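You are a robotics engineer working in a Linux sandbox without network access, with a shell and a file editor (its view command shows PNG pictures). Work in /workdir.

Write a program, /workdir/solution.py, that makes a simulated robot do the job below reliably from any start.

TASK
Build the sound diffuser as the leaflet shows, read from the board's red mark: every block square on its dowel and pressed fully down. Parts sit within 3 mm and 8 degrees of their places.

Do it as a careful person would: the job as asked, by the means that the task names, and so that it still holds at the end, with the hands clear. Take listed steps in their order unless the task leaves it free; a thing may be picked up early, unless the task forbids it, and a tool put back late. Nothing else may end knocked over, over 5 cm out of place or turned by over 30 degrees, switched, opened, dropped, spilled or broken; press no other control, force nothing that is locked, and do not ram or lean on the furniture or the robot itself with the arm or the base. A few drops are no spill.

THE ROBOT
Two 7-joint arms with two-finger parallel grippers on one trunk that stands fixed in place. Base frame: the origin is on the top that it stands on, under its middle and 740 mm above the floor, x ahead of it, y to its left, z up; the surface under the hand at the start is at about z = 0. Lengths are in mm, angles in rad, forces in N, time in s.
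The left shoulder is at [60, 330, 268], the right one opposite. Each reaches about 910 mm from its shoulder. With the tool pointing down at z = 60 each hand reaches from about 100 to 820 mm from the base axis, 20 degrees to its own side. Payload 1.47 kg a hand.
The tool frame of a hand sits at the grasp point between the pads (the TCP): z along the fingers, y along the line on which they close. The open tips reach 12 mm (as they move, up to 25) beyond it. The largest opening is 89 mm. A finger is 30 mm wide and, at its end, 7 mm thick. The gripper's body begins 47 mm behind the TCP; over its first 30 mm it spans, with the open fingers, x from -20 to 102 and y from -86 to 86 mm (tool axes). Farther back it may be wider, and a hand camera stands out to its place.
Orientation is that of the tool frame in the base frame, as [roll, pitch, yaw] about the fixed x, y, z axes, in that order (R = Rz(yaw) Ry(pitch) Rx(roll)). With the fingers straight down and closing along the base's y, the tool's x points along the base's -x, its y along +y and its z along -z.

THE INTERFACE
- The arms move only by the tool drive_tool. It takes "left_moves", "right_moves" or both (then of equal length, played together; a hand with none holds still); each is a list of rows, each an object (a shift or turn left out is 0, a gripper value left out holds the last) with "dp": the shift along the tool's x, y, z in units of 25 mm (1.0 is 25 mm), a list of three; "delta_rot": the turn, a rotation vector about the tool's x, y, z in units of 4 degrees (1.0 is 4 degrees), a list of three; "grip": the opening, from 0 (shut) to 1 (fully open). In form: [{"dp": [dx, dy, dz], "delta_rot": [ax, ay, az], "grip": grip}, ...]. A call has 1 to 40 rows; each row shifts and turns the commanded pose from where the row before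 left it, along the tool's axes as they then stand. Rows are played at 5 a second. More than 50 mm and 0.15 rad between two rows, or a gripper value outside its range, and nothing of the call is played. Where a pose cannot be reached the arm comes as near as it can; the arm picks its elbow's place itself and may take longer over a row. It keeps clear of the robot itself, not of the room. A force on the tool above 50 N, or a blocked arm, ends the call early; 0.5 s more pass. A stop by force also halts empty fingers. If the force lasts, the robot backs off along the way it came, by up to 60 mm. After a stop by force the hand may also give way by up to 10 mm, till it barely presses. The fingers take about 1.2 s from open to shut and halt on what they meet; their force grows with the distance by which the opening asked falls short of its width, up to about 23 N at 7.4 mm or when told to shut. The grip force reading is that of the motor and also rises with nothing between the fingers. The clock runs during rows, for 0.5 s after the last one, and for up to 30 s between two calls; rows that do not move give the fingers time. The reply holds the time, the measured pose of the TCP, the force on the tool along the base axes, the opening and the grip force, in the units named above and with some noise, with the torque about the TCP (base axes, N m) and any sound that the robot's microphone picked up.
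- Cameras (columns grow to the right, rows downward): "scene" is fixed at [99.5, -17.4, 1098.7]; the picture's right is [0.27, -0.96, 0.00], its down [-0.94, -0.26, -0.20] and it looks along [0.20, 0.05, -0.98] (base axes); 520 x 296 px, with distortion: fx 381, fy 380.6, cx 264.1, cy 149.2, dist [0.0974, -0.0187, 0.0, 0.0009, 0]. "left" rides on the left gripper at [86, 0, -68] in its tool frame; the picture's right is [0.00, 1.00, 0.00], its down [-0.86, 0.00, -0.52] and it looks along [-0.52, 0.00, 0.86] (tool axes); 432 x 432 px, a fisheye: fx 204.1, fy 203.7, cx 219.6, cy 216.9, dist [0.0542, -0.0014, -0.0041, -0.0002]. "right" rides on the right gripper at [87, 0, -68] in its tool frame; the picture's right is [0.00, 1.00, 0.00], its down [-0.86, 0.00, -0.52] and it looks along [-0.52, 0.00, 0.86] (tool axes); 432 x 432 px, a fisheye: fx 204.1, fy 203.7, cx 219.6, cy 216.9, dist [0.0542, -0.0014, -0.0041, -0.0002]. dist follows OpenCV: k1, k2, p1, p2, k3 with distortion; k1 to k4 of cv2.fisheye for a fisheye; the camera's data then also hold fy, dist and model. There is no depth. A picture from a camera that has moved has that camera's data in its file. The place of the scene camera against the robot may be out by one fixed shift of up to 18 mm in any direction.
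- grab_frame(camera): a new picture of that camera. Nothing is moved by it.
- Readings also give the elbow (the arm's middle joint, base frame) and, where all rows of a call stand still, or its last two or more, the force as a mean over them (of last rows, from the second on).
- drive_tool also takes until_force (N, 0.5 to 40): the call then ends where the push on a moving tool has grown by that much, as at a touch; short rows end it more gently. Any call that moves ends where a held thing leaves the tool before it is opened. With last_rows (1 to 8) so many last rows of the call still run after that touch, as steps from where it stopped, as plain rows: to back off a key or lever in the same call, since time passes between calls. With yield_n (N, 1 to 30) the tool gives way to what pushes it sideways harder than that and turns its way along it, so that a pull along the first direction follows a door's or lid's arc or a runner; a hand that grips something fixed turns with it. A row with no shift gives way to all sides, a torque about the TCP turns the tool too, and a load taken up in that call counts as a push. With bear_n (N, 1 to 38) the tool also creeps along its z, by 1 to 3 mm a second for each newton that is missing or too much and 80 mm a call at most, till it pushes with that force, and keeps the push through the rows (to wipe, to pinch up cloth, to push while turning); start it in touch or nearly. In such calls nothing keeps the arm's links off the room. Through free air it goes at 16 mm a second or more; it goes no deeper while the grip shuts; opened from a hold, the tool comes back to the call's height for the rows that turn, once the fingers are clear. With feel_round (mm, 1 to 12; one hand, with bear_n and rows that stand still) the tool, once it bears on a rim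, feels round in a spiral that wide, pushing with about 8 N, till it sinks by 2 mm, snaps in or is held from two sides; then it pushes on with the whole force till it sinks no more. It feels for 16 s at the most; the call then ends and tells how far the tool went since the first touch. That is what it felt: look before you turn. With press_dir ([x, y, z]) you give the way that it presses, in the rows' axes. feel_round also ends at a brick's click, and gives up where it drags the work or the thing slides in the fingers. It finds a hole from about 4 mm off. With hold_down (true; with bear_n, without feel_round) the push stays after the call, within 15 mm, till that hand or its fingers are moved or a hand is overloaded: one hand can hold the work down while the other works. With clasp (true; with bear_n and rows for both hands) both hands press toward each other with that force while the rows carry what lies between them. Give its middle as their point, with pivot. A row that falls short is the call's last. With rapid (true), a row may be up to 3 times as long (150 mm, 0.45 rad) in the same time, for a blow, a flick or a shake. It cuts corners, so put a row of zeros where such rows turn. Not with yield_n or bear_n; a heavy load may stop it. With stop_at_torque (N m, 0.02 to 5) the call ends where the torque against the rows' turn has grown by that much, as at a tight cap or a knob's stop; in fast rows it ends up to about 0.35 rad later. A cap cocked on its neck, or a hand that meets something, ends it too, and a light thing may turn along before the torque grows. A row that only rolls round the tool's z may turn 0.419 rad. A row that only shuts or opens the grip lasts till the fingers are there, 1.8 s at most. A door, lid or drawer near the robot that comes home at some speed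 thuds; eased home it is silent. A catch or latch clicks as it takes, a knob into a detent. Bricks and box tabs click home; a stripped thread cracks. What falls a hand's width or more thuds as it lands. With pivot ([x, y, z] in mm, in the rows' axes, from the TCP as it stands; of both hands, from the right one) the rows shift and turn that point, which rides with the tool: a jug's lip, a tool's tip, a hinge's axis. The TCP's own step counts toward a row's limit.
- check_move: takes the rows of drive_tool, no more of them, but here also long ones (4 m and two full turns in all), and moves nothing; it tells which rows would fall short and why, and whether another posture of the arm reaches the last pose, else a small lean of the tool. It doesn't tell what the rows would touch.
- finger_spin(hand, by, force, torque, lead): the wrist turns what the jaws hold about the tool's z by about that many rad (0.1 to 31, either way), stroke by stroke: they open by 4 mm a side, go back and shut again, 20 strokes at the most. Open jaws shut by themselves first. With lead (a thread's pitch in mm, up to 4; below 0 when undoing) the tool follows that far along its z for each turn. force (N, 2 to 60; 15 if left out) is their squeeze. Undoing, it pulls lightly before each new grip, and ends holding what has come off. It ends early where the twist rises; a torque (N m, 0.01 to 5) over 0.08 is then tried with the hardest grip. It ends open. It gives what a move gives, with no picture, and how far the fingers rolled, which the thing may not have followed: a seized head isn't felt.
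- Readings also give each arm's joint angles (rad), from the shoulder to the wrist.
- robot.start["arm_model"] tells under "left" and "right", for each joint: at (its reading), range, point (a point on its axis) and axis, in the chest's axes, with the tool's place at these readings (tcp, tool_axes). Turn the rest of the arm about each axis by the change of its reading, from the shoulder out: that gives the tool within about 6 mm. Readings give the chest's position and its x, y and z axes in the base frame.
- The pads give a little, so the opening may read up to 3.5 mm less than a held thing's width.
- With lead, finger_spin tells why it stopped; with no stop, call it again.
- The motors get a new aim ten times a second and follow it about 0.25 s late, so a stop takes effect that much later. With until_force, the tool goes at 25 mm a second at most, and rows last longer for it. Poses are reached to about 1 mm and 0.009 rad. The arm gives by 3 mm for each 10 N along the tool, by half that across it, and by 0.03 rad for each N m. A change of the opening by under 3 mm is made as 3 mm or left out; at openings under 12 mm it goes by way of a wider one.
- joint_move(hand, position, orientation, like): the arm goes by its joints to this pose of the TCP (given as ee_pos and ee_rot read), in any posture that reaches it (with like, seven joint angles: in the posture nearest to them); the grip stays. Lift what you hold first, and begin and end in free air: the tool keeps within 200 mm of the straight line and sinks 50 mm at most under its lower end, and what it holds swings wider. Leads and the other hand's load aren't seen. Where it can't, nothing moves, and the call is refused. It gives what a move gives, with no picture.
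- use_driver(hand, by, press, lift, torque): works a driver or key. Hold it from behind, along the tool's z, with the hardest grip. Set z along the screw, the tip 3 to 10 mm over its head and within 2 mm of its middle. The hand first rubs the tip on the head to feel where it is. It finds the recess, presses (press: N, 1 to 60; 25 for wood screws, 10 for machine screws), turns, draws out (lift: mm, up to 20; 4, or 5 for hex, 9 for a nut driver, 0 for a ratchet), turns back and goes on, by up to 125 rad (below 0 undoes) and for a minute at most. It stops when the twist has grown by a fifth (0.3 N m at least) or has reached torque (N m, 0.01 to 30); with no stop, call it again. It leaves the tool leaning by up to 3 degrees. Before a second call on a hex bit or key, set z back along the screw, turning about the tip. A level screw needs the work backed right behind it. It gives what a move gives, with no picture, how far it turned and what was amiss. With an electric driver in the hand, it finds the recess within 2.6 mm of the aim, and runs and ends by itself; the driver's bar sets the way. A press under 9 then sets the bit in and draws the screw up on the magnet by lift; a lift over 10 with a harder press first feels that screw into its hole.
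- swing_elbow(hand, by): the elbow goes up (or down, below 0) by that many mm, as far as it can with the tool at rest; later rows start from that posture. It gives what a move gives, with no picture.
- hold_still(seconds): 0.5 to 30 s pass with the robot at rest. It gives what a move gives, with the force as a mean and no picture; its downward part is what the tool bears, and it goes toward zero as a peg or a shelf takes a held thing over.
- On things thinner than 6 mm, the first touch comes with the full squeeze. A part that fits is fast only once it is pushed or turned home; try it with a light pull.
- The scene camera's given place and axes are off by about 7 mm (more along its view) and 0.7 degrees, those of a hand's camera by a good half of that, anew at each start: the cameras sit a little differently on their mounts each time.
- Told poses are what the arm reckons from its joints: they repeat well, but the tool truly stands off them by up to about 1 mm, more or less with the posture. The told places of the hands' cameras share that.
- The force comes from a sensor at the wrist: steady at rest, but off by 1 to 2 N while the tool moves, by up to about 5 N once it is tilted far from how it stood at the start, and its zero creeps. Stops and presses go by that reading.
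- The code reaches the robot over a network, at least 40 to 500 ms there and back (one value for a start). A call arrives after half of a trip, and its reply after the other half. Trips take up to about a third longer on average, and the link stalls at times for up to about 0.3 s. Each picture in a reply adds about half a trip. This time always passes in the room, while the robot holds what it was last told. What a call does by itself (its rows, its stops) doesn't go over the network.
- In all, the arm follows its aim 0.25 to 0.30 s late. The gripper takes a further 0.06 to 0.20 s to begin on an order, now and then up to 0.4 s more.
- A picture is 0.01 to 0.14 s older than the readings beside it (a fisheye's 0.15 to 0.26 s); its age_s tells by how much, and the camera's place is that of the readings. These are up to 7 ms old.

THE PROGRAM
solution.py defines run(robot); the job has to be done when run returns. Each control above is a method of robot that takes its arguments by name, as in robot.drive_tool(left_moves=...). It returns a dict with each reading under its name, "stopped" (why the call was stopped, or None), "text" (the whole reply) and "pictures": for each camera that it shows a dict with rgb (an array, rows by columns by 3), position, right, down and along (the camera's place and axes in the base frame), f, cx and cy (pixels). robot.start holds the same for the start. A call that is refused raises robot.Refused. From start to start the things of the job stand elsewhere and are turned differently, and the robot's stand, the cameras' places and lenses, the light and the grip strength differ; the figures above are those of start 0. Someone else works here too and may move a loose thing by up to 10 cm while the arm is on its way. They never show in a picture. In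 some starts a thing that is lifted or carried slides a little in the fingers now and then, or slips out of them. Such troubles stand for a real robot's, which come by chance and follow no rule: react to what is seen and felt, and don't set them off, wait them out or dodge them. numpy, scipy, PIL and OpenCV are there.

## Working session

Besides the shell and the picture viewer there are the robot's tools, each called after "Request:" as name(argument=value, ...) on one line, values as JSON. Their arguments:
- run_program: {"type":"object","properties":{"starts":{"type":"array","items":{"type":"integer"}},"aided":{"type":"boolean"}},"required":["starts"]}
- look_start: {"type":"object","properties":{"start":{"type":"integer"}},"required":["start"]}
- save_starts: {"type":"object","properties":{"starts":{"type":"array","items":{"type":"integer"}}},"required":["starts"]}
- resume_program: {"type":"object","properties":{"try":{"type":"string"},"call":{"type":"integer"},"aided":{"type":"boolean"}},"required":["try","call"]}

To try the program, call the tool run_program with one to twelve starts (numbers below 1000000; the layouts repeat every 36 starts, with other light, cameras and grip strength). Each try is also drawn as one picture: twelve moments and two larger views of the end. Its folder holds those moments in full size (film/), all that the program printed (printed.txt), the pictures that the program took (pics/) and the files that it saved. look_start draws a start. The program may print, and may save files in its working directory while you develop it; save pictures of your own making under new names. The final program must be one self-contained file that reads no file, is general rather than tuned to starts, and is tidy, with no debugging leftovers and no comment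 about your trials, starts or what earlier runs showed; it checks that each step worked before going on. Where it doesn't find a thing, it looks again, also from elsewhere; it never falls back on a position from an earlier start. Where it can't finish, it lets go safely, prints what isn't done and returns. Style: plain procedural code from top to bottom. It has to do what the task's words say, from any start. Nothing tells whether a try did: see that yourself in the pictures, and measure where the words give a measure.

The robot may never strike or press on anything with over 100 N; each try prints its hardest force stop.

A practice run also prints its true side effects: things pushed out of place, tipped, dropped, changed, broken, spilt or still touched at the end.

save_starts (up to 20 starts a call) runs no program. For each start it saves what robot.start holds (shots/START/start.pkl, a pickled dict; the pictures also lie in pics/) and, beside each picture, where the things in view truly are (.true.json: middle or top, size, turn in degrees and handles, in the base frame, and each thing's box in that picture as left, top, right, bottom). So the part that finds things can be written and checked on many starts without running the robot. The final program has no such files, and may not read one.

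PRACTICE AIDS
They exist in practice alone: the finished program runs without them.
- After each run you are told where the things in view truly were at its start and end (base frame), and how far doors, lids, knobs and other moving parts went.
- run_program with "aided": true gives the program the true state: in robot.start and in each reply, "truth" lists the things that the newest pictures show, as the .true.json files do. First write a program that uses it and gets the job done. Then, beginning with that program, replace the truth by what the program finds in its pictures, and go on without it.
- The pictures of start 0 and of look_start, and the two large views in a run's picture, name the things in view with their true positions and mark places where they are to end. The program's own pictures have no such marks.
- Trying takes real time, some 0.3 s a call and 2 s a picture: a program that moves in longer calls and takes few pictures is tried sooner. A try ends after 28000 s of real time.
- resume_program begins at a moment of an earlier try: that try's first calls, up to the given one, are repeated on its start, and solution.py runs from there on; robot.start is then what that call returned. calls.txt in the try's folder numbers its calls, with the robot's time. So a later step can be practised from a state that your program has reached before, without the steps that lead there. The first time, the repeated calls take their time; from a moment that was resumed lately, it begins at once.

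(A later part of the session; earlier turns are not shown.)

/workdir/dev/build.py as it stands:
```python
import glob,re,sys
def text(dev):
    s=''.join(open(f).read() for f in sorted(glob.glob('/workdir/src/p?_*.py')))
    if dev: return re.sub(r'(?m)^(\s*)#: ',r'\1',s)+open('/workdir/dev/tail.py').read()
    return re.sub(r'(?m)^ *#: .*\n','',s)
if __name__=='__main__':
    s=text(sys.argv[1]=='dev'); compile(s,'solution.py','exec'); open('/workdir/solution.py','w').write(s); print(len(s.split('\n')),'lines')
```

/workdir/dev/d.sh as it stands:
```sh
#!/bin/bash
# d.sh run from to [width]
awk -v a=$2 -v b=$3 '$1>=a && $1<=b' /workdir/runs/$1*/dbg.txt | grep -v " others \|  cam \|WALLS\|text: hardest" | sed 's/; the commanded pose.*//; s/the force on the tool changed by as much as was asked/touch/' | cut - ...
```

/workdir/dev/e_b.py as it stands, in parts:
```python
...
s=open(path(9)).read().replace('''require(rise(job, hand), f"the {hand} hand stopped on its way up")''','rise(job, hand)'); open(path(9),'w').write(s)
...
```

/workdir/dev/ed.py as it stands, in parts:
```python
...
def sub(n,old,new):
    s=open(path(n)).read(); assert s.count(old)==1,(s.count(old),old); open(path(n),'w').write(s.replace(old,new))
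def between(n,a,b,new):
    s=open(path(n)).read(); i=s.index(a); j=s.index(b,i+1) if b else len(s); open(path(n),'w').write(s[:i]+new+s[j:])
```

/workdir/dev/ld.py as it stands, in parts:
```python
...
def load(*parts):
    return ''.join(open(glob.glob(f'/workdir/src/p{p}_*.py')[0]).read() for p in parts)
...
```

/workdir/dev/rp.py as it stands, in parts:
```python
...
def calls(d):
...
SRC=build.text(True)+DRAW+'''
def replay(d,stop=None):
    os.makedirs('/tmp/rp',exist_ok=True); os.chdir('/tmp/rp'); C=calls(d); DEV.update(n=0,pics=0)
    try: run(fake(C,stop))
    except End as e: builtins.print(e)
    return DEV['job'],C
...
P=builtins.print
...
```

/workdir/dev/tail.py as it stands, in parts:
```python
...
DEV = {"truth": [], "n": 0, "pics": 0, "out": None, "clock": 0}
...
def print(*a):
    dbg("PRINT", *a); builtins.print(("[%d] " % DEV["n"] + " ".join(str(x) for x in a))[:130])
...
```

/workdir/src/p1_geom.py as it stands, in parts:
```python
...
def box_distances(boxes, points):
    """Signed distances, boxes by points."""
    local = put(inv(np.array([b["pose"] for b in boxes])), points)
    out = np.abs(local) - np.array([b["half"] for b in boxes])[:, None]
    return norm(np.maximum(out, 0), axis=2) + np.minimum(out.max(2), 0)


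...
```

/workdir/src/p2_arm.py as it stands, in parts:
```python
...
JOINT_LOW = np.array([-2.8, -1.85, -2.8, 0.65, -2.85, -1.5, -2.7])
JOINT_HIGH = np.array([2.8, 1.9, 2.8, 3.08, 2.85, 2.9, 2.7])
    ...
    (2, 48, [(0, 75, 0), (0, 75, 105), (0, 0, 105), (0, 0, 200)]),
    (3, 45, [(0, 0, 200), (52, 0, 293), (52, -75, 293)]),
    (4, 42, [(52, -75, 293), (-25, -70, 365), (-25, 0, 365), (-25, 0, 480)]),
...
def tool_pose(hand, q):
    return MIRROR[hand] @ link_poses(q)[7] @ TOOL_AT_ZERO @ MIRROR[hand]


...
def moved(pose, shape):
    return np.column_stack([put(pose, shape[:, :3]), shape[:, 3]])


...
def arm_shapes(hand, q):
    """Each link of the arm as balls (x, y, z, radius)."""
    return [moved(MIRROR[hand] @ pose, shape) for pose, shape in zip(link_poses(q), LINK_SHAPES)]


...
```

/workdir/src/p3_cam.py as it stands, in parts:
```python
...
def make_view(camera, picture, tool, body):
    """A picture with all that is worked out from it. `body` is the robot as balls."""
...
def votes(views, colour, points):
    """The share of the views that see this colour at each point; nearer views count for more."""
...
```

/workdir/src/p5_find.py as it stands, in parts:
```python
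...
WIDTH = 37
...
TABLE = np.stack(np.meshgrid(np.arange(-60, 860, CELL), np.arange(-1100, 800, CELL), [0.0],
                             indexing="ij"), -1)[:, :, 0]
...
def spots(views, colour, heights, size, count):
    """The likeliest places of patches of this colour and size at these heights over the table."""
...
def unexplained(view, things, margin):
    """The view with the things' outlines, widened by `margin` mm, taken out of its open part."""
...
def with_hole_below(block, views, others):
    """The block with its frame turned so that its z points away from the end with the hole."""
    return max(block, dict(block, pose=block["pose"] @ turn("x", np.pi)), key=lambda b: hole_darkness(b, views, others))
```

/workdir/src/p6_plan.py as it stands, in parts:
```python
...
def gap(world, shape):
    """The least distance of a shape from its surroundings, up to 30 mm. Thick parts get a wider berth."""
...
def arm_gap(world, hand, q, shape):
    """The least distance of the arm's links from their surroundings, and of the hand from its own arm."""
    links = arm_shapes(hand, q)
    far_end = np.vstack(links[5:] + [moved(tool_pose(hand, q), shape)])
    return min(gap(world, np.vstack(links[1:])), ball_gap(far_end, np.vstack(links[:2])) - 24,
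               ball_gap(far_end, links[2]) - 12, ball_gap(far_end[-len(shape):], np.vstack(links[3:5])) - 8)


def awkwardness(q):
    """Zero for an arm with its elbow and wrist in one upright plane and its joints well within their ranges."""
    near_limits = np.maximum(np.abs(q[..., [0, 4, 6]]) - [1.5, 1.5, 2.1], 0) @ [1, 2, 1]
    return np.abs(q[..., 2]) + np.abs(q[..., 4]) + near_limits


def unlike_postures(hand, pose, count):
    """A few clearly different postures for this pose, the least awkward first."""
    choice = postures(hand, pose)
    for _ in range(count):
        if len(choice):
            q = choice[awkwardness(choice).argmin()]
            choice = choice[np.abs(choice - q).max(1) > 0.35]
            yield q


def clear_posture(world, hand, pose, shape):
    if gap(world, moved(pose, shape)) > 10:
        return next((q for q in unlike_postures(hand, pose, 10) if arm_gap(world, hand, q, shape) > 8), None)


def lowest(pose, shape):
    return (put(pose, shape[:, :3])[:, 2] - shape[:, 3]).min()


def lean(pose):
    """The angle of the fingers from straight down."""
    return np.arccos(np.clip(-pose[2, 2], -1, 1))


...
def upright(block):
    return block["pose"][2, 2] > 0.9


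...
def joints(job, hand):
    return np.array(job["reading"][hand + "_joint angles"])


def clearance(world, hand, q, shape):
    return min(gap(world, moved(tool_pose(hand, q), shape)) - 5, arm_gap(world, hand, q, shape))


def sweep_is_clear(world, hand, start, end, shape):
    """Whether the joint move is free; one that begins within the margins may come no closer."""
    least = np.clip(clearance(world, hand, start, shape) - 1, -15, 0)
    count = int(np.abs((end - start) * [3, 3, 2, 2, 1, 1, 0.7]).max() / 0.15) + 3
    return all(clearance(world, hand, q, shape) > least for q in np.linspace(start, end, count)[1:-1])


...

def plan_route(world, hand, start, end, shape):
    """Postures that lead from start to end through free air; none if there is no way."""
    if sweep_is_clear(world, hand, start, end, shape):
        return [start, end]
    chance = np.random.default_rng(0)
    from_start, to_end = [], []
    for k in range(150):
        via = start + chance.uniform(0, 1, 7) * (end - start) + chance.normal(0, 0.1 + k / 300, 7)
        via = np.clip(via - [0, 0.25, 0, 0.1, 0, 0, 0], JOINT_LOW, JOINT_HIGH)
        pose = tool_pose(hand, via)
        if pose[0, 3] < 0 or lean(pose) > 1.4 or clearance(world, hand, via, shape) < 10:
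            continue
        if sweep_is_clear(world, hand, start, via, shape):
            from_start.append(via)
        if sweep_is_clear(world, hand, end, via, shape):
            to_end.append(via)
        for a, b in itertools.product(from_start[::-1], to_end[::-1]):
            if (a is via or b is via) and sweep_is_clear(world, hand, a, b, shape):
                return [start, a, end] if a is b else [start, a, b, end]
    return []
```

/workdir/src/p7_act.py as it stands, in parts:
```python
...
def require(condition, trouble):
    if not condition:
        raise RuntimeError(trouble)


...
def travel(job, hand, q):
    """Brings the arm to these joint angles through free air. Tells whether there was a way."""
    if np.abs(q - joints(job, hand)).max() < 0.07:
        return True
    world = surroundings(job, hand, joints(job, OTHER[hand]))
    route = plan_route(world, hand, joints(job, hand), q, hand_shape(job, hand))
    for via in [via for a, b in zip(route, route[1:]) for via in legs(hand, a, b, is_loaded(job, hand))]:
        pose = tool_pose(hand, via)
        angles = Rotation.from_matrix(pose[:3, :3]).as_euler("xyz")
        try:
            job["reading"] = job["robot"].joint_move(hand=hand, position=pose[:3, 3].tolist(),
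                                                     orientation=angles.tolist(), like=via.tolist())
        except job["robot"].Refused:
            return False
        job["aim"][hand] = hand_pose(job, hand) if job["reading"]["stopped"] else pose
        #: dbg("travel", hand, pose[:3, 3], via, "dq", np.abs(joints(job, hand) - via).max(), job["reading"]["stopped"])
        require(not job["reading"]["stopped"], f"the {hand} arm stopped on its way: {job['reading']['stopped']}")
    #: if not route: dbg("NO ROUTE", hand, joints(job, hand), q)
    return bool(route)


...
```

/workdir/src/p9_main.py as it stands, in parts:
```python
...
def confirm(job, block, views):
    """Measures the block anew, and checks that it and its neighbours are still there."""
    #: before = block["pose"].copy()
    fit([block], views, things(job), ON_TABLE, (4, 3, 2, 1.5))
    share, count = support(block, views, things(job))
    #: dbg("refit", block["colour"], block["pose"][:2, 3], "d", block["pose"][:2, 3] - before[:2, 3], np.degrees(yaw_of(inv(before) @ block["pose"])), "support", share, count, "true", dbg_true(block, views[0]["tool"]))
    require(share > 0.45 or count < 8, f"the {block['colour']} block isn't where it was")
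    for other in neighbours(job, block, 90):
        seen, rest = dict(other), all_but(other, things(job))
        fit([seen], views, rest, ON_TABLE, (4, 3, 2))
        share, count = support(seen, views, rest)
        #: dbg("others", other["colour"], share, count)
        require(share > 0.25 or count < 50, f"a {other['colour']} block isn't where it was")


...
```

View /workdir/runs/022_start96/film/08_1175s.png

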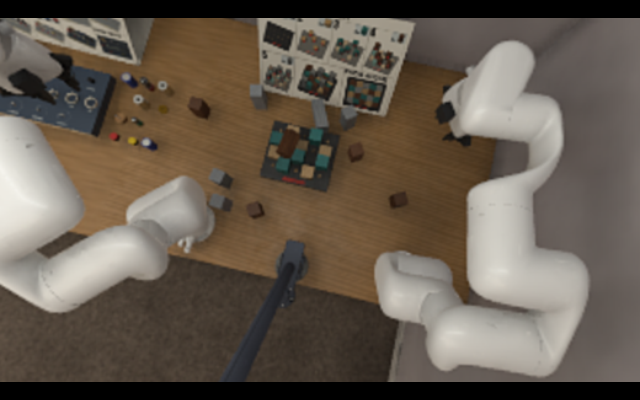

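```bash
cd /workdir; sed -i 's/text: hardest/text: hardest\\|text: head/' dev/d.sh; dev/d.sh 022_start98 1172 1212 165 | grep -v "text:\|travel" | head -60
```

```text
1174 p268 2134s grip d [0.68 0.61 -1.76] [0.02 2.17 0.12] (0.95 76) 1
1175 p268 2142s move left [155.68 -34.54 80.04] err [0.12 0.44 3.56] [0.14 0.13 -0.17] F (-0.60 0.70 0.20) True
1177 p268 2145s move left [155.80 -34.10 173.62] err [0.10 0.10 0.08] [0.00 -0.10 0.14] F (-0.60 0.70 -0.40) False
1177 p268 2145s PLAN brown [155.00 -50.00 40.00] left 0.00 [0.00 -0.00 44.27] cost 0.07 to 14 [366.75 -77.98 61.52]
1181 p269 2150s refit brown [155.48 -50.65] d [0.48 -0.65] 0.40 support 1.00 76 true None
1182 p269 2153s move left [155.48 -50.65 119.27] err [0.22 -0.15 -0.57] [-0.02 0.11 -0.09] F (-0.60 0.50 -0.30) False
1184 p270 2155s refit brown [155.15 -51.02] d [-0.33 -0.37] 0.14 support 0.99 76 true None
1185 p270 2157s move left [155.15 -51.02 84.27] err [0.05 0.32 -0.67] [0.10 -0.40 0.28] F (-0.50 0.60 -0.30) False
1186 p270 2159s closed 37.20 (-0.80 0.80 0.10)
1187 p270 2161s move left [155.20 -50.80 90.90] err [0.20 -0.10 0.30] [-0.06 -0.00 -0.00] F (-0.40 0.50 -1.00) False
1187 p270 2161s PULL -0.30 0.70
1188 p270 2164s move left [155.40 -50.90 233.99] err [0.10 0.20 0.61] [0.00 -0.00 0.00] F (-0.60 0.60 -0.90) False
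1191 p271 2167s grip d [-0.09 0.64 -0.75] [0.00 0.22 0.01] (0.92 76) 1
1191 p271 2167s board d [0.89 0.13 0.78] 0.01 0.80 true block [-0.35 0.77 -0.55] board [0.65 -0.16 4.20]
1192 p271 2172s move left [367.96 -77.20 169.45] err [1.24 0.10 -0.25] [0.10 0.18 0.00] F (-0.50 0.60 -0.90) False
1194 p272 2173s grip d [0.02 0.06 0.02] [0.01 -0.06 -0.03] (0.96 76) 1
1194 p272 2173s board d [-0.25 -0.41 0.07] 0.02 0.83 true block [-0.13 0.64 -0.93] board [0.44 0.26 4.12]
1195 p272 2177s move left [367.65 -77.53 101.55] err [-0.05 -0.47 33.35] [-0.48 -0.16 0.02] F (-0.70 0.80 0.20) True
1195 p272 2177s INSERT brown 0 off [-0.05 -0.47 29.35] [-0.48 -0.16 0.02] (55.00 30.00 11.00)
1196 p272 2179s bear 9 [-0.20 -0.20 0.30] F (-1.20 1.70 10.20) (-0.20 0.01 0.00)
1196 p272 2179s INSERT brown 0 off [-0.25 -0.27 29.05] [-0.88 -0.56 0.01] (55.00 30.00 11.00)
1197 p272 2185s bear 9 [0.07 -1.89 18.57] F (-0.60 0.70 0.40) (-0.06 -0.06 0.01)
1197 p272 2185s INSERT brown 1 off [-0.05 1.33 10.45] [-0.31 -0.21 0.02] (55.00 30.00 11.00)
1198 p272 2188s bear 9 [-0.20 0.90 -0.10] F (-0.20 0.40 8.40) (-0.09 -0.12 0.00)
1198 p272 2188s INSERT brown 0 off [-0.25 0.43 10.55] [-0.01 -0.27 -0.10] (55.00 30.00 11.00)
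1199 p272 2198s bear 9 [-7.80 1.02 0.48] F (-2.30 -2.50 7.30) (-0.32 0.00 -0.02)
1199 p272 2198s INSERT brown 1 off [-8.04 -0.70 10.05] [-0.60 -0.04 -0.90] (55.00 30.00 11.00)
1200 p272 2201s move left [367.65 -77.53 169.55] err [0.95 3.43 -5.45] [1.02 -0.04 0.01] F (-0.60 0.50 -0.70) False
1202 p273 2202s grip d [0.32 0.01 -0.50] [0.00 0.47 0.01] (0.99 76) 1
1202 p273 2202s board d [-1.05 0.92 -0.02] -0.32 0.83 true block [-0.28 1.14 -1.44] board [0.37 0.40 4.14]
1203 p273 2207s move left [366.41 -76.73 101.03] err [-0.21 0.63 14.67] [-0.31 0.24 0.33] F (-0.90 1.00 0.30) True
1203 p273 2207s INSERT brown 0 off [-0.21 0.63 10.67] [-0.31 0.24 0.33] (55.00 30.00 11.00)
1204 p273 2209s bear 9 [0.70 1.40 -0.00] F (-1.60 0.90 9.00) (-0.03 -0.01 0.01)
1204 p273 2209s INSERT brown 0 off [0.49 -0.77 10.67] [-0.08 0.18 0.33] (55.00 30.00 11.00)
1205 p273 2220s bear 9 [-9.29 -2.20 0.43] F (-1.40 0.50 4.30) (-0.07 -0.01 0.02)
1205 p273 2220s INSERT brown 1 off [-8.79 1.58 10.37] [-0.31 -0.05 1.30] (55.00 30.00 11.00)
1206 p273 2223s move left [366.41 -76.73 169.03] err [0.09 0.83 -2.23] [0.39 -0.17 0.32] F (-0.40 0.50 -0.70) False
1208 p274 2224s grip d [0.27 -0.03 -0.34] [0.01 0.71 -0.03] (1.00 76) 1
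1208 p274 2224s board d [-0.02 0.85 0.02] -0.03 0.83 true block [-0.47 0.40 -1.36] board [0.37 0.50 4.12]
1209 p274 2229s move left [366.62 -75.92 100.71] err [0.08 -0.78 14.59] [-0.07 0.27 -0.01] F (-1.10 0.90 0.60) True
1209 p274 2229s INSERT brown 0 off [0.08 -0.78 10.59] [-0.07 0.27 -0.01] (55.00 30.00 11.00)
1210 p274 2232s bear 9 [0.10 0.50 -0.00] F (-2.10 0.90 9.20) (0.00 0.01 0.01)
1210 p274 2232s INSERT brown 0 off [0.19 -1.28 10.59] [0.23 0.27 -0.13] (55.00 30.00 11.00)
1211 p274 2248s bear 9 [-2.02 -3.48 0.37] F (-6.80 -5.30 10.90) (-0.32 0.31 0.14)
1211 p274 2248s INSERT brown 1 off [-1.81 2.23 10.29] [-0.87 0.96 0.70] (55.00 30.00 11.00)
1211 p274 2248s PRINT Setback: the brown block doesn't go onto its dowel
```

View /workdir/runs/022_start101/film.png

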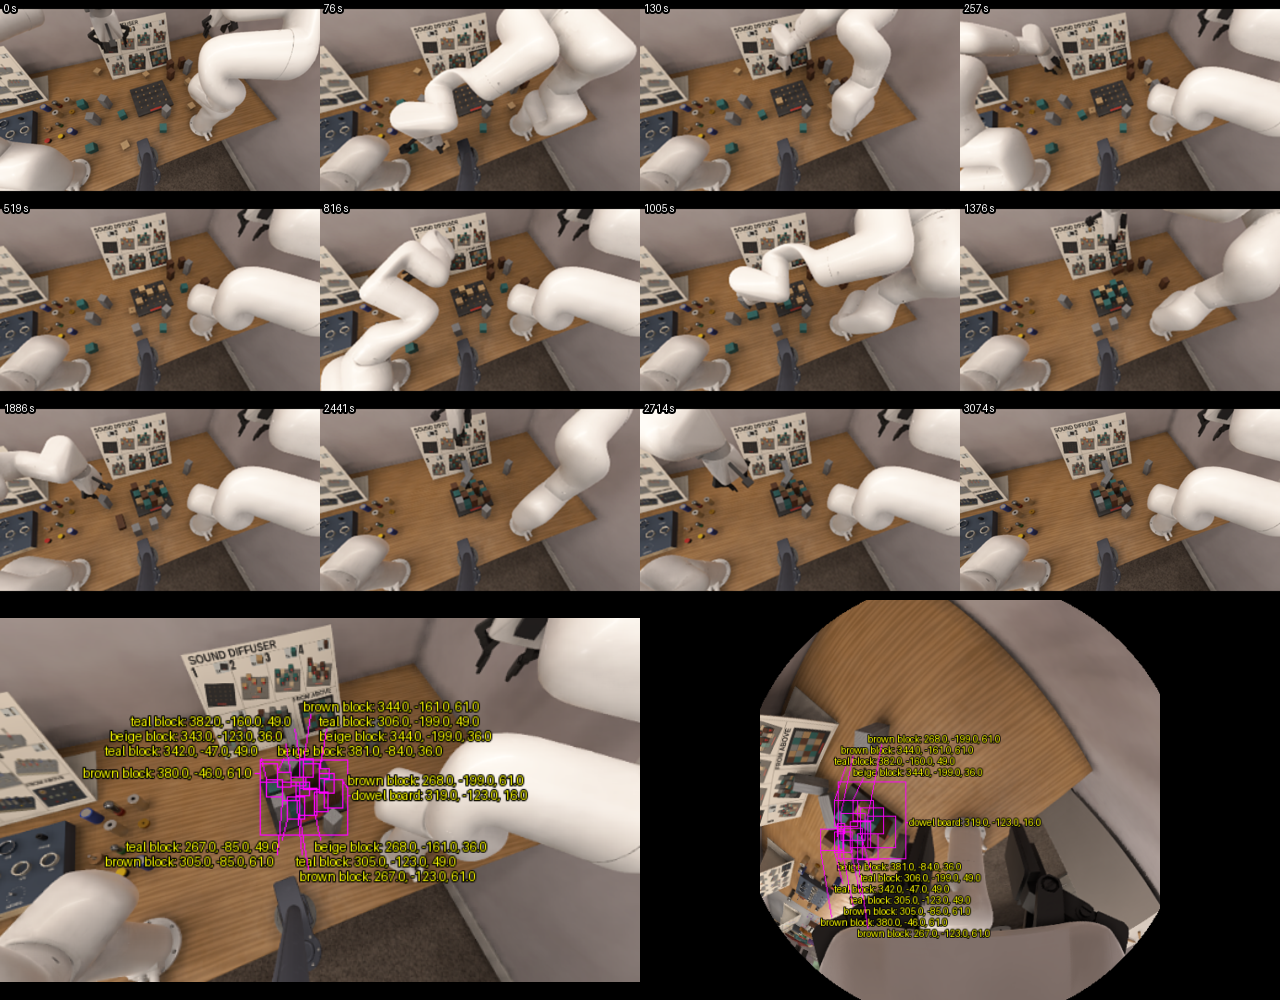

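```bash
cd /workdir; dev/d.sh 022_start98 1040 2300 150 | grep -E "PRINT|FALLEN|PLAN" | awk '{k=$1 $4; if ($4=="FALLEN" && k==p) next; p=k; $2="";$3=""; print}' | cut -c1-140 | head -90
```

```text
1044   FALLEN 4 [120.78 167.76 18.52] [0.93 -0.36 0.00] 0.73 0.15 0.70 [-0.22 -0.24 -0.48]
1055   FALLEN 3 [438.24 -473.69 18.77] [-0.39 -0.92 -0.00] 0.43 0.21 0.15 [0.24 -0.69 -0.23]
1068   FALLEN 4 [439.41 164.68 18.84] [0.59 0.81 0.00] 0.65 0.05 0.01 None
1068   PLAN brown [120.78 167.76 18.51] left 20.16 [-19.41 0.00 42.40] cost 15.58 to None [140.00 -125.00 40.00]
1076   PRINT Setback: the brown block isn't where it was
1114   FALLEN 1 [65.60 207.49 17.41] [0.90 -0.43 -0.01] 0.57 0.15 0.09 [-0.40 0.49 -1.59]
1124   FALLEN 3 [438.01 -473.73 18.43] [0.40 0.92 0.00] 0.43 0.15 0.26 [0.01 -0.73 -0.57]
1137   FALLEN 4 [439.42 164.56 18.38] [0.58 0.81 0.00] 0.65 0.02 -0.00 None
1150   FALLEN 4 [454.04 417.32 59.15] [0.06 -0.02 1.00] 0.02 0.15 -0.10 None
1150   PLAN brown [65.60 207.49 17.41] left 32.46 [18.10 -0.00 45.58] cost 10.63 to None [155.00 -50.00 40.00]
1177   PLAN brown [155.00 -50.00 40.00] left 0.00 [0.00 -0.00 44.27] cost 0.07 to 14 [366.75 -77.98 61.52]
1211   PRINT Setback: the brown block doesn't go onto its dowel
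1253   FALLEN 3 [438.39 -473.86 18.54] [0.40 0.92 0.00] 0.48 0.15 0.04 [0.39 -0.86 -0.46]
1274   FALLEN 4 [439.51 164.48 18.07] [-0.59 -0.81 -0.00] 0.49 0.03 0.22 None
1321   FALLEN 3 [438.12 -473.78 18.86] [0.40 0.92 -0.01] 0.46 0.15 0.05 [0.12 -0.78 -0.14]
1334   FALLEN 4 [439.53 164.44 18.80] [0.59 0.81 0.00] 0.65 0.01 -0.00 None
1334   PLAN brown [438.12 -473.78 18.86] right 20.49 [-19.41 0.00 42.40] cost 9.90 to None [230.00 175.00 40.00]
1346   PRINT Setback: the right hand stopped on its way up
1393   FALLEN 4 [451.64 -429.40 18.83] [0.75 0.66 0.00] 0.59 0.02 0.48 [-0.36 -0.40 -0.17]
1406   FALLEN 4 [439.49 164.39 18.58] [0.58 0.81 0.00] 0.64 0.09 0.01 None
1406   PLAN grey [335.91 -470.52 52.50] right 0.00 [-0.00 0.00 56.77] cost 0.55 to None [350.00 250.00 52.50]
1418   PRINT Setback: the right hand stopped on its way up
1465   FALLEN 4 [451.83 -429.61 18.45] [0.75 0.66 -0.00] 0.58 -0.08 0.70 [-0.17 -0.61 -0.55]
1475   FALLEN 3 [439.06 164.53 18.70] [0.59 0.81 -0.00] 0.63 0.20 0.02 None
1484   FALLEN 3 [454.84 453.22 40.96] [-0.04 -0.99 -0.16] 0.03 -0.04 0.18 None
1484   PLAN grey [336.50 -470.01 52.50] right 0.00 [0.00 -0.00 56.77] cost 0.59 to None [305.00 175.00 52.50]
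1503   PLAN brown [451.84 -429.62 18.43] right 31.90 [18.10 0.00 45.58] cost 9.92 to None [440.00 -320.00 40.00]
1531   PLAN brown [440.00 -320.00 40.00] right 0.00 [-0.00 0.00 44.27] cost 0.14 to 14 [367.15 -70.74 61.50]
1556   PLAN brown [155.18 -49.91 40.00] left 45.00 [-0.00 16.09 -47.77] cost 8.66 to None [495.00 294.79 18.50]
1594   PLAN brown [495.00 294.79 18.50] left 32.00 [0.00 18.10 45.58] cost 8.48 to None [455.00 -395.00 40.00]
1620   PLAN brown [455.00 -395.00 40.00] right 0.00 [0.00 0.00 44.27] cost 0.56 to 16 [291.80 -109.11 61.96]
1651   PLAN grey [305.00 175.00 52.50] right 0.00 [0.00 -0.00 56.77] cost 0.08 to 0 [290.28 42.94 74.41]
1677   PLAN grey [388.38 -205.43 52.50] right 0.00 [-0.00 0.00 56.77] cost 0.06 to 11 [405.35 -31.89 74.48]
1692   PRINT note: dropped on purpose 16
1694   PRINT Setback: the grey block slipped from the fingers
1739   FALLEN 4 [439.48 164.68 18.63] [0.59 0.81 -0.00] 0.65 -0.10 -0.00 None
1739   PLAN grey [321.60 -257.84 52.50] left 0.00 [0.00 -0.00 56.77] cost 0.13 to 11 [404.64 -32.10 73.66]
1766   PLAN grey [439.48 164.67 18.63] left 0.44 [-14.27 -0.00 -47.50] cost 0.52 to None [409.77 216.25 18.50]
1784   PLAN grey [409.77 216.25 18.50] left 20.00 [-13.41 0.00 54.90] cost 8.82 to None [155.00 -50.00 52.50]
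1812   PLAN grey [155.00 -50.00 52.50] left 0.00 [-0.00 -0.00 56.77] cost 0.08 to 6 [366.03 5.23 75.06]
1844   PRINT Setback: the grey block doesn't go onto its dowel
1882   FALLEN 1 [-4.85 -307.74 137.63] [0.00 0.00 1.00] 0.00 0.15 0.15 None
1890   FALLEN 2 [391.19 486.76 50.95] [-0.02 0.03 1.00] 0.03 0.15 0.02 None
1942   FALLEN 4 [407.69 -81.98 145.34] [-0.08 0.99 -0.10] 0.04 -0.47 -0.02 None
1942   PLAN grey [349.49 -245.62 52.50] right 70.00 [-0.00 13.41 -54.90] cost 6.88 to None [383.76 189.26 18.50]
1970   PLAN grey [383.76 189.26 18.50] left 20.00 [0.00 13.41 54.90] cost 10.24 to None [410.00 190.00 52.50]
1998   PLAN grey [410.00 190.00 52.50] left 0.00 [0.00 0.00 56.77] cost 0.07 to 6 [363.16 7.45 73.70]
2023   PRINT Setback: no block that is due can be taken
2062   FALLEN 1 [-4.77 306.20 119.08] [0.00 0.00 1.00] 0.00 0.15 0.15 None
2075   FALLEN 4 [446.86 451.80 48.38] [-0.05 0.82 0.56] 0.02 0.15 -0.15 None
2075   PRINT Setback: no block that is due can be taken
2117   FALLEN 3 [533.50 515.70 168.18] [-0.14 -0.98 0.14] 0.06 0.15 0.06 None
2117   PRINT Setback: no block that is due can be taken
2161   FALLEN 4 [423.57 -94.22 154.09] [0.02 0.19 0.98] 0.04 0.15 -0.01 None
2161   PRINT Setback: no block that is due can be taken
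2206   FALLEN 4 [417.06 -80.49 152.71] [0.01 0.99 -0.14] 0.05 -0.00 -0.05 None
2206   PRINT Setback: no block that is due can be taken
2247   FALLEN 3 [515.57 532.44 150.10] [0.03 -0.94 -0.35] 0.08 0.05 0.15 None
2247   PRINT Setback: no block that is due can be taken
2285   FALLEN 1 [2.34 317.70 142.55] [-0.33 -0.68 -0.65] 0.23 0.15 0.15 None
2285   PLAN grey [2.34 317.70 142.55] left 62.42 [-26.27 0.00 47.50] cost 12.06 to None [398.76 -245.72 18.50]
2285   PRINT note: not taken grey False
2285   PLAN grey [2.34 317.70 142.55] left 62.42 [-26.27 0.00 47.50] cost 12.49 to None [425.72 -271.24 18.50]
2285   PRINT note: not taken grey False
2285   PLAN grey [2.34 317.70 142.55] left 62.42 [-36.27 0.00 43.50] cost 15.40 to None [409.28 216.24 18.50]
2285   PRINT note: not taken grey False
2285   PLAN grey [2.34 317.70 142.55] left 62.42 [-36.27 0.00 43.50] cost 15.84 to None [425.72 -271.24 18.50]
2285   PRINT note: not taken grey False
2285   PLAN grey [2.34 317.70 142.55] left 62.42 [-32.27 0.00 43.50] cost 20.94 to None [409.28 216.24 18.50]
2285   PRINT note: not taken grey False
2285   PLAN grey [2.34 317.70 142.55] left 62.42 [-32.27 0.00 43.50] cost 21.33 to None [425.72 -271.24 18.50]
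2285   PRINT note: not taken grey False
2285   PLAN grey [2.34 317.70 142.55] left 62.42 [-26.27 0.00 47.50] cost 24.17 to None [398.76 -245.72 18.50]
2285   PRINT note: not taken grey False
2285   PLAN grey [2.34 317.70 142.55] left 62.42 [-26.27 0.00 47.50] cost 24.60 to None [425.72 -271.24 18.50]
2285   PRINT note: not taken grey False
2285   PLAN grey [2.34 317.70 142.55] left 62.42 [-36.27 0.00 43.50] cost 29.79 to None [409.28 216.24 18.50]
2285   PRINT note: not taken grey False
2285   PLAN grey [2.34 317.70 142.55] left 62.42 [-36.27 0.00 43.50] cost 30.23 to None [425.72 -271.24 18.50]
2285   PRINT note: not taken grey False
2285   PLAN grey [2.34 317.70 142.55] left 62.42 [-26.27 0.00 47.50] cost 33.65 to None [398.76 -245.72 18.50]
2285   PRINT note: not taken grey False
2285   PLAN grey [2.34 317.70 142.55] left 62.42 [-26.27 0.00 47.50] cost 34.08 to None [425.72 -271.24 18.50]
2285   PRINT note: not taken grey False
2286   PRINT Setback: the left arm can't make way
2287   PRINT Setback: the left arm can't make way
2288   PRINT Setback: the left arm can't make way
2288   PRINT Not done: 2 of the grey blocks.
```

```bash
cd /workdir; ls runs/022_start98/film | tail -2; ls runs/022_start98/pics | tail -12; python3 - <<'E'
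import cv2,glob,numpy as np
f=sorted(glob.glob('/workdir/runs/022_start98/film/*'))[-1]
a=cv2.imread(f); print(a.shape); cv2.imwrite('/workdir/v/a.png',cv2.resize(a,None,fx=1.6,fy=1.6,interpolation=cv2.INTER_CUBIC))
E
```

```text
10_3731s.png
11_4316s.png
979_right.json
979_right.png
983_left.json
983_left.png
986_left.json
986_left.png
989_left.json
989_left.png
992_left.json
992_left.png
995_left.json
995_left.png
(400, 640, 3)
```

View /workdir/v/a.png

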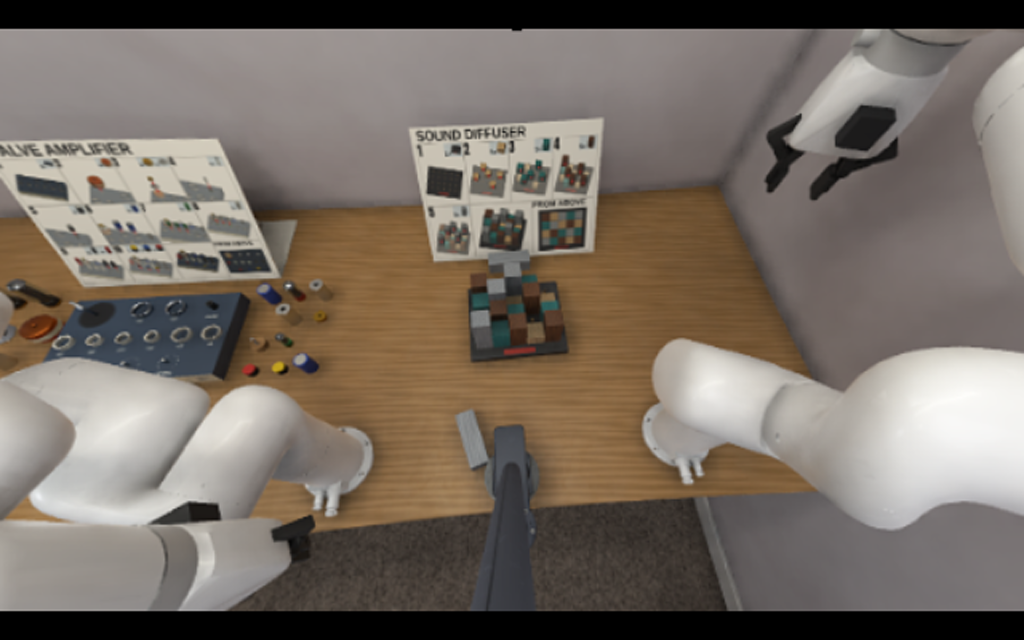

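```bash
cd /workdir/dev; cat > q23.py <<'E'
# replay and pickle the arguments of every find_fallen call
from rp import *
import copy,sys
exec(SRC)
d=sys.argv[1]
OUT=[]
ff=find_fallen
def find_fallen(views,colour,known,room):
    r=ff(views,colour,known,room)
    OUT.append(dict(n=DEV['n'],views=[(copy.deepcopy(v['camera']),v['lens'],v['tool'],v['open'].astype(np.uint8)) for v in views],colour=colour,known=copy.deepcopy(known),room=room,found=copy.deepcopy(r),clutter=DEV['job']['clutter'].data.astype(np.float32)))
    return r
print=lambda *a:None
replay(d)
pickle.dump(OUT,open('/tmp/ff_%s.pkl'%d,'wb')); P(d,len(OUT))
E
(for d in 022_start98 022_start96 022_start97; do python3 q23.py $d; done > /tmp/q23a.txt 2>&1 &) ; sed 's#/tmp/rp#/tmp/rp2#g' -i /dev/null; (for d in 022_start101 022_start94; do python3 q23.py $d; done > /tmp/q23b.txt 2>&1 &) ; sleep 560; cat /tmp/q23a.txt /tmp/q23b.txt
```

```text
clock 4316 real 528
022_start98 31
clock 3074 real 349
022_start101 17sed: couldn't edit /dev/null: not a regular file
```

```bash
cd /workdir/dev; cat ed.py; cat > q24.py <<'E'
from rp import *
exec(SRC)
def light(d):
    out=[]; f=open(d+'/calls.pkl','rb')
    while True:
        try: out.append(pickle.load(f))
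        except EOFError: return out
D=[]
for d in sorted(glob.glob('/workdir/runs/02[012]*')):
    for k,(n,kw,r) in enumerate(light(d)):
        if n=='joint_move' and isinstance(r,dict) and not r['stopped']:
            h=kw['hand']; a,b=(np.vstack(arm_shapes(h,q)) for q in (kw['like'],r[h+'_joint angles']))
            D.append((round(norm(a-b,axis=1).max()),d[-12:],k,np.array(kw['like'])))
D.sort(key=lambda x:-x[0])
for x in D[:22]: P(*x)
P(np.percentile([x[0] for x in D],[50,90,99]))
E
python3 q24.py; cat /tmp/q23a.txt /tmp/q23b.txt
```

```text
import glob
def path(n): return glob.glob(f'/workdir/src/p{n}_*.py')[0] if isinstance(n,int) else n
def sub(n,old,new):
    s=open(path(n)).read(); assert s.count(old)==1,(s.count(old),old); open(path(n),'w').write(s.replace(old,new))
def between(n,a,b,new):
    s=open(path(n)).read(); i=s.index(a); j=s.index(b,i+1) if b else len(s); open(path(n),'w').write(s[:i]+new+s[j:])
473 /021_start81 108 [-2.04 -1.69 -0.3   1.9   0.33  1.69 -0.89]
436 /022_start94 582 [ 2.6  -1.41 -0.13  2.53 -1.14  1.57 -1.32]
369 /021_start81 104 [-2.19 -1.52  0.19  1.72 -0.11  1.88  0.09]
245 022_start101 1561 [-1.88 -1.51 -0.12  2.27  0.05  1.6   0.56]
230 /022_start94 145 [ 0.97 -1.77 -0.52  2.75 -0.07  1.26  0.36]
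107 /022_start97 50 [-1.98 -1.61  0.44  2.63  0.04  1.74  0.11]
82 /022_start94 1358 [ 2.06 -0.96 -0.38  2.26 -0.15  0.55 -0.5 ]
39 022_start100 129 [ 2.57 -1.56 -0.87  2.61 -0.94  1.89  0.65]
35 /022_start98 409 [ 0.94 -0.02  0.    2.12  0.    1.04  0.94]
34 022_start100 128 [ 2.48 -0.73 -1.22  2.56 -0.5   1.98  0.79]
33 /020_start63 821 [-0.15 -0.01 -0.    2.22 -0.    0.93 -1.51]
30 /020_start38 154 [ 1.25 -1.36 -0.74  2.88 -0.52  1.6   1.33]
28 /022_start96 532 [ 0.73 -0.01  0.    2.11  0.    1.04  0.73]
27 022_start100 135 [ 2.38 -0.89 -0.91  2.26 -0.55  1.64 -0.07]
26 /021_start82 219 [ 0.13 -0.02  0.    2.24  0.    0.92  0.23]
26 /021_start87 560 [ 1.49 -1.34 -0.55  2.93 -0.4   1.68  0.69]
25 /020_start55 281 [ 0.46 -1.52 -0.79  2.89 -0.79  1.7   0.49]
24 /021_start78 660 [ 0.38 -1.33 -0.4   2.72 -0.39  1.72  1.75]
24 /021_start79 388 [ 0.71 -1.18 -0.37  2.78 -0.34  1.52  2.12]
23 022_start101 1342 [-2.78 -1.35  0.    2.88  0.    1.61 -0.26]
23 /022_start98 1962 [ 0.64 -0.02 -0.1   1.81 -0.14  0.93  0.95]
22 /021_start78 226 [ 0.39 -1.2  -0.51  2.82 -0.47  1.48  1.75]
[ 3.   7.  18.5]
clock 4316 real 528
022_start98 31
clock 3074 real 349
022_start101 17
```

```bash
cd /workdir/dev; sleep 400; cat /tmp/q23a.txt /tmp/q23b.txt; cp -r ../src /tmp/src_bak_d; pgrep -f q23
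```

```text
clock 4316 real 528
022_start98 31
clock 2347 real 279
022_start96 20
clock 2246 real 165
022_start97 8
clock 3074 real 349
022_start101 17
clock 2784 real 254
022_start94 15
```

```bash
cd /workdir/dev; cat > /tmp/e1.py <<'E'
from ed import *
sub(2,"(3, 45, [(0, 0, 200), (52, 0, 293), (52, -75, 293)]),","(3, 45, [(0, 0, 200), (52, 0, 293), (52, 30, 293), (52, -75, 293)]),")
sub(6,'''def unlike_postures(''','''def overstrain(q):
    """How far the arm is folded back or swung round beyond the range in which joint moves keep to their plan."""
    return max(-q[1] - 1.15, abs(q[0]) - 1.7, 0)


def unlike_postures(''')
between(6,"def clear_posture(","def lowest(",'''def clear_posture(world, hand, pose, shape):
    """An easy posture for this pose with room all round, or None."""
    for q in unlike_postures(hand, pose, 10) if gap(world, moved(pose, shape)) > 10 else []:
        if not overstrain(q) and awkwardness(q) < 2 and arm_gap(world, hand, q, shape) > 8:
            return q


''')
between(6,"def plan_route(",None,'''def plan_route(world, hand, start, end, shape):
    """Postures that lead from start to end through free air; none if there is no way.

    Paths grow from both ends towards random postures till two of them meet.
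    """
    if sweep_is_clear(world, hand, start, end, shape):
        return [start, end]
    chance = np.random.default_rng(0)
    trees = [[start]], [[end]]
    for k in range(400):
        via = start + chance.beta(0.8, 0.8, 7 if k % 2 else 1) * (end - start) + chance.normal(0, 0.1 + k / 800, 7)
        via = np.clip(via - [0, 0.2, 0, 0.1, 0, 0, 0], JOINT_LOW, JOINT_HIGH)
        pose = tool_pose(hand, via)
        easy = overstrain(via) <= max(overstrain(start), overstrain(end)) and pose[0, 3] > 0 and lean(pose) < 1.4
        if easy and clearance(world, hand, via, shape) > 10:
            paths = [next((p for p in tree if sweep_is_clear(world, hand, p[-1], via, shape)), None) for tree in trees]
            if all(paths):
                return paths[0] + [via] + paths[1][::-1]
            for tree, path in zip(trees, paths):
                tree += [path + [via]] if path else []
    return []


''')
sub(7,'''stopped on its way: {job['reading']['stopped']}")
''','''stopped on its way: {job['reading']['stopped']}")
        if norm(arm_shapes(hand, via)[3] - arm_shapes(hand, joints(job, hand))[3], axis=1).max() > 50:
            return False
''')
sub(7,'''Tells whether there was a way."""
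    if np.abs''','''Tells whether it got there as planned."""
    if np.abs''')
sub(9,'''block isn't where it was")
    for other in neighbours''','''block isn't where it was")
    if block["moves"] and upright(block):
        require(upright(with_hole_below(block, views, [])), f"the {block['colour']} block stands on its head")
    for other in neighbours''')
E
PYTHONPATH=. python3 /tmp/e1.py; cat > q25.py <<'E'
from rp import *
exec(SRC)
def load(d,n):
    for e in pickle.load(open('/tmp/ff_%s.pkl'%d,'rb')):
        if n is None or e['n'] in n:
            V=[]
            for cam,lens,tool,op in e['views']:
                v=make_view(cam,lens,tool,np.zeros((0,4))); v['open']=op.astype(np.float32); V.append(v)
            e['views']=V; yield e
if __name__=='__main__':
    E=pickle.load(open('/tmp/ff_022_start98.pkl','rb')); P([(e['n'],e['colour']) for e in E][-10:])
    for e in load('022_start98',[E[-3]['n']]):
        views,known,room,colour=e['views'],e['known'],e['room'],e['colour']
        alike = [thing for thing in known if "dowel" in thing and thing["colour"] == colour]
        rest = [dict(view, **{colour: view[colour] * unexplained(view, alike, 1)["open"]}) for view in views]
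        places = spots(rest, colour, range(20, 150, 14), WIDTH, 200)
        ok=box_distances(known + room, places).min(0) > 8
        P(len(places)); P([tuple(p.astype(int)) for p in places[ok]][:40])
        im=[(votes(rest,colour,TABLE+[0,0,h])*255).astype(np.uint8)[::-1,::-1][:,50:380] for h in (20,34,62,104)]
        cv2.imwrite('/workdir/v/a.png',cv2.resize(np.vstack([np.hstack(im[:2]),np.hstack(im[2:])]),None,fx=1.5,fy=1.5))
E
python3 q25.py | sed 's/np.int64//g; s/(\([-0-9]*\))/\1/g'
```

```text
[(1465, 'grey'), (1727, 'grey'), (1877, 'grey'), (1930, 'grey'), (2056, 'grey'), (2107, 'grey'), (2149, 'grey'), (2193, 'grey'), (2238, 'grey'), (2279, 'grey')]
200
[(264, 424, 34), (448, 544, 34), (448, 424, 48), (388, 484, 48), (108, 84, 34), (440, -116, 146), (128, 84, 146), (464, 724, 132), (472, 744, 118), (-60, -172, 20), (456, 700, 146), (264, 604, 34), (0, 312, 118), (524, 552, 20), (-4, -312, 104), (524, 516, 146), (460, 516, 118), (92, 72, 146), (-60, -276, 20), (668, 552, 20), (120, 332, 34), (392, 692, 146), (508, 4, 48), (656, -272, 90), (-4, 316, 34), (-60, 196, 20), (-8, -324, 20), (-60, 160, 20), (492, 796, 76), (-60, 260, 20), (512, -60, 34), (448, 552, 146), (396, 720, 132), (56, -396, 146), (324, 564, 118), (-60, 88, 20), (56, 404, 146), (84, 592, 118), (444, 80, 132), (596, -220, 146)]
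```

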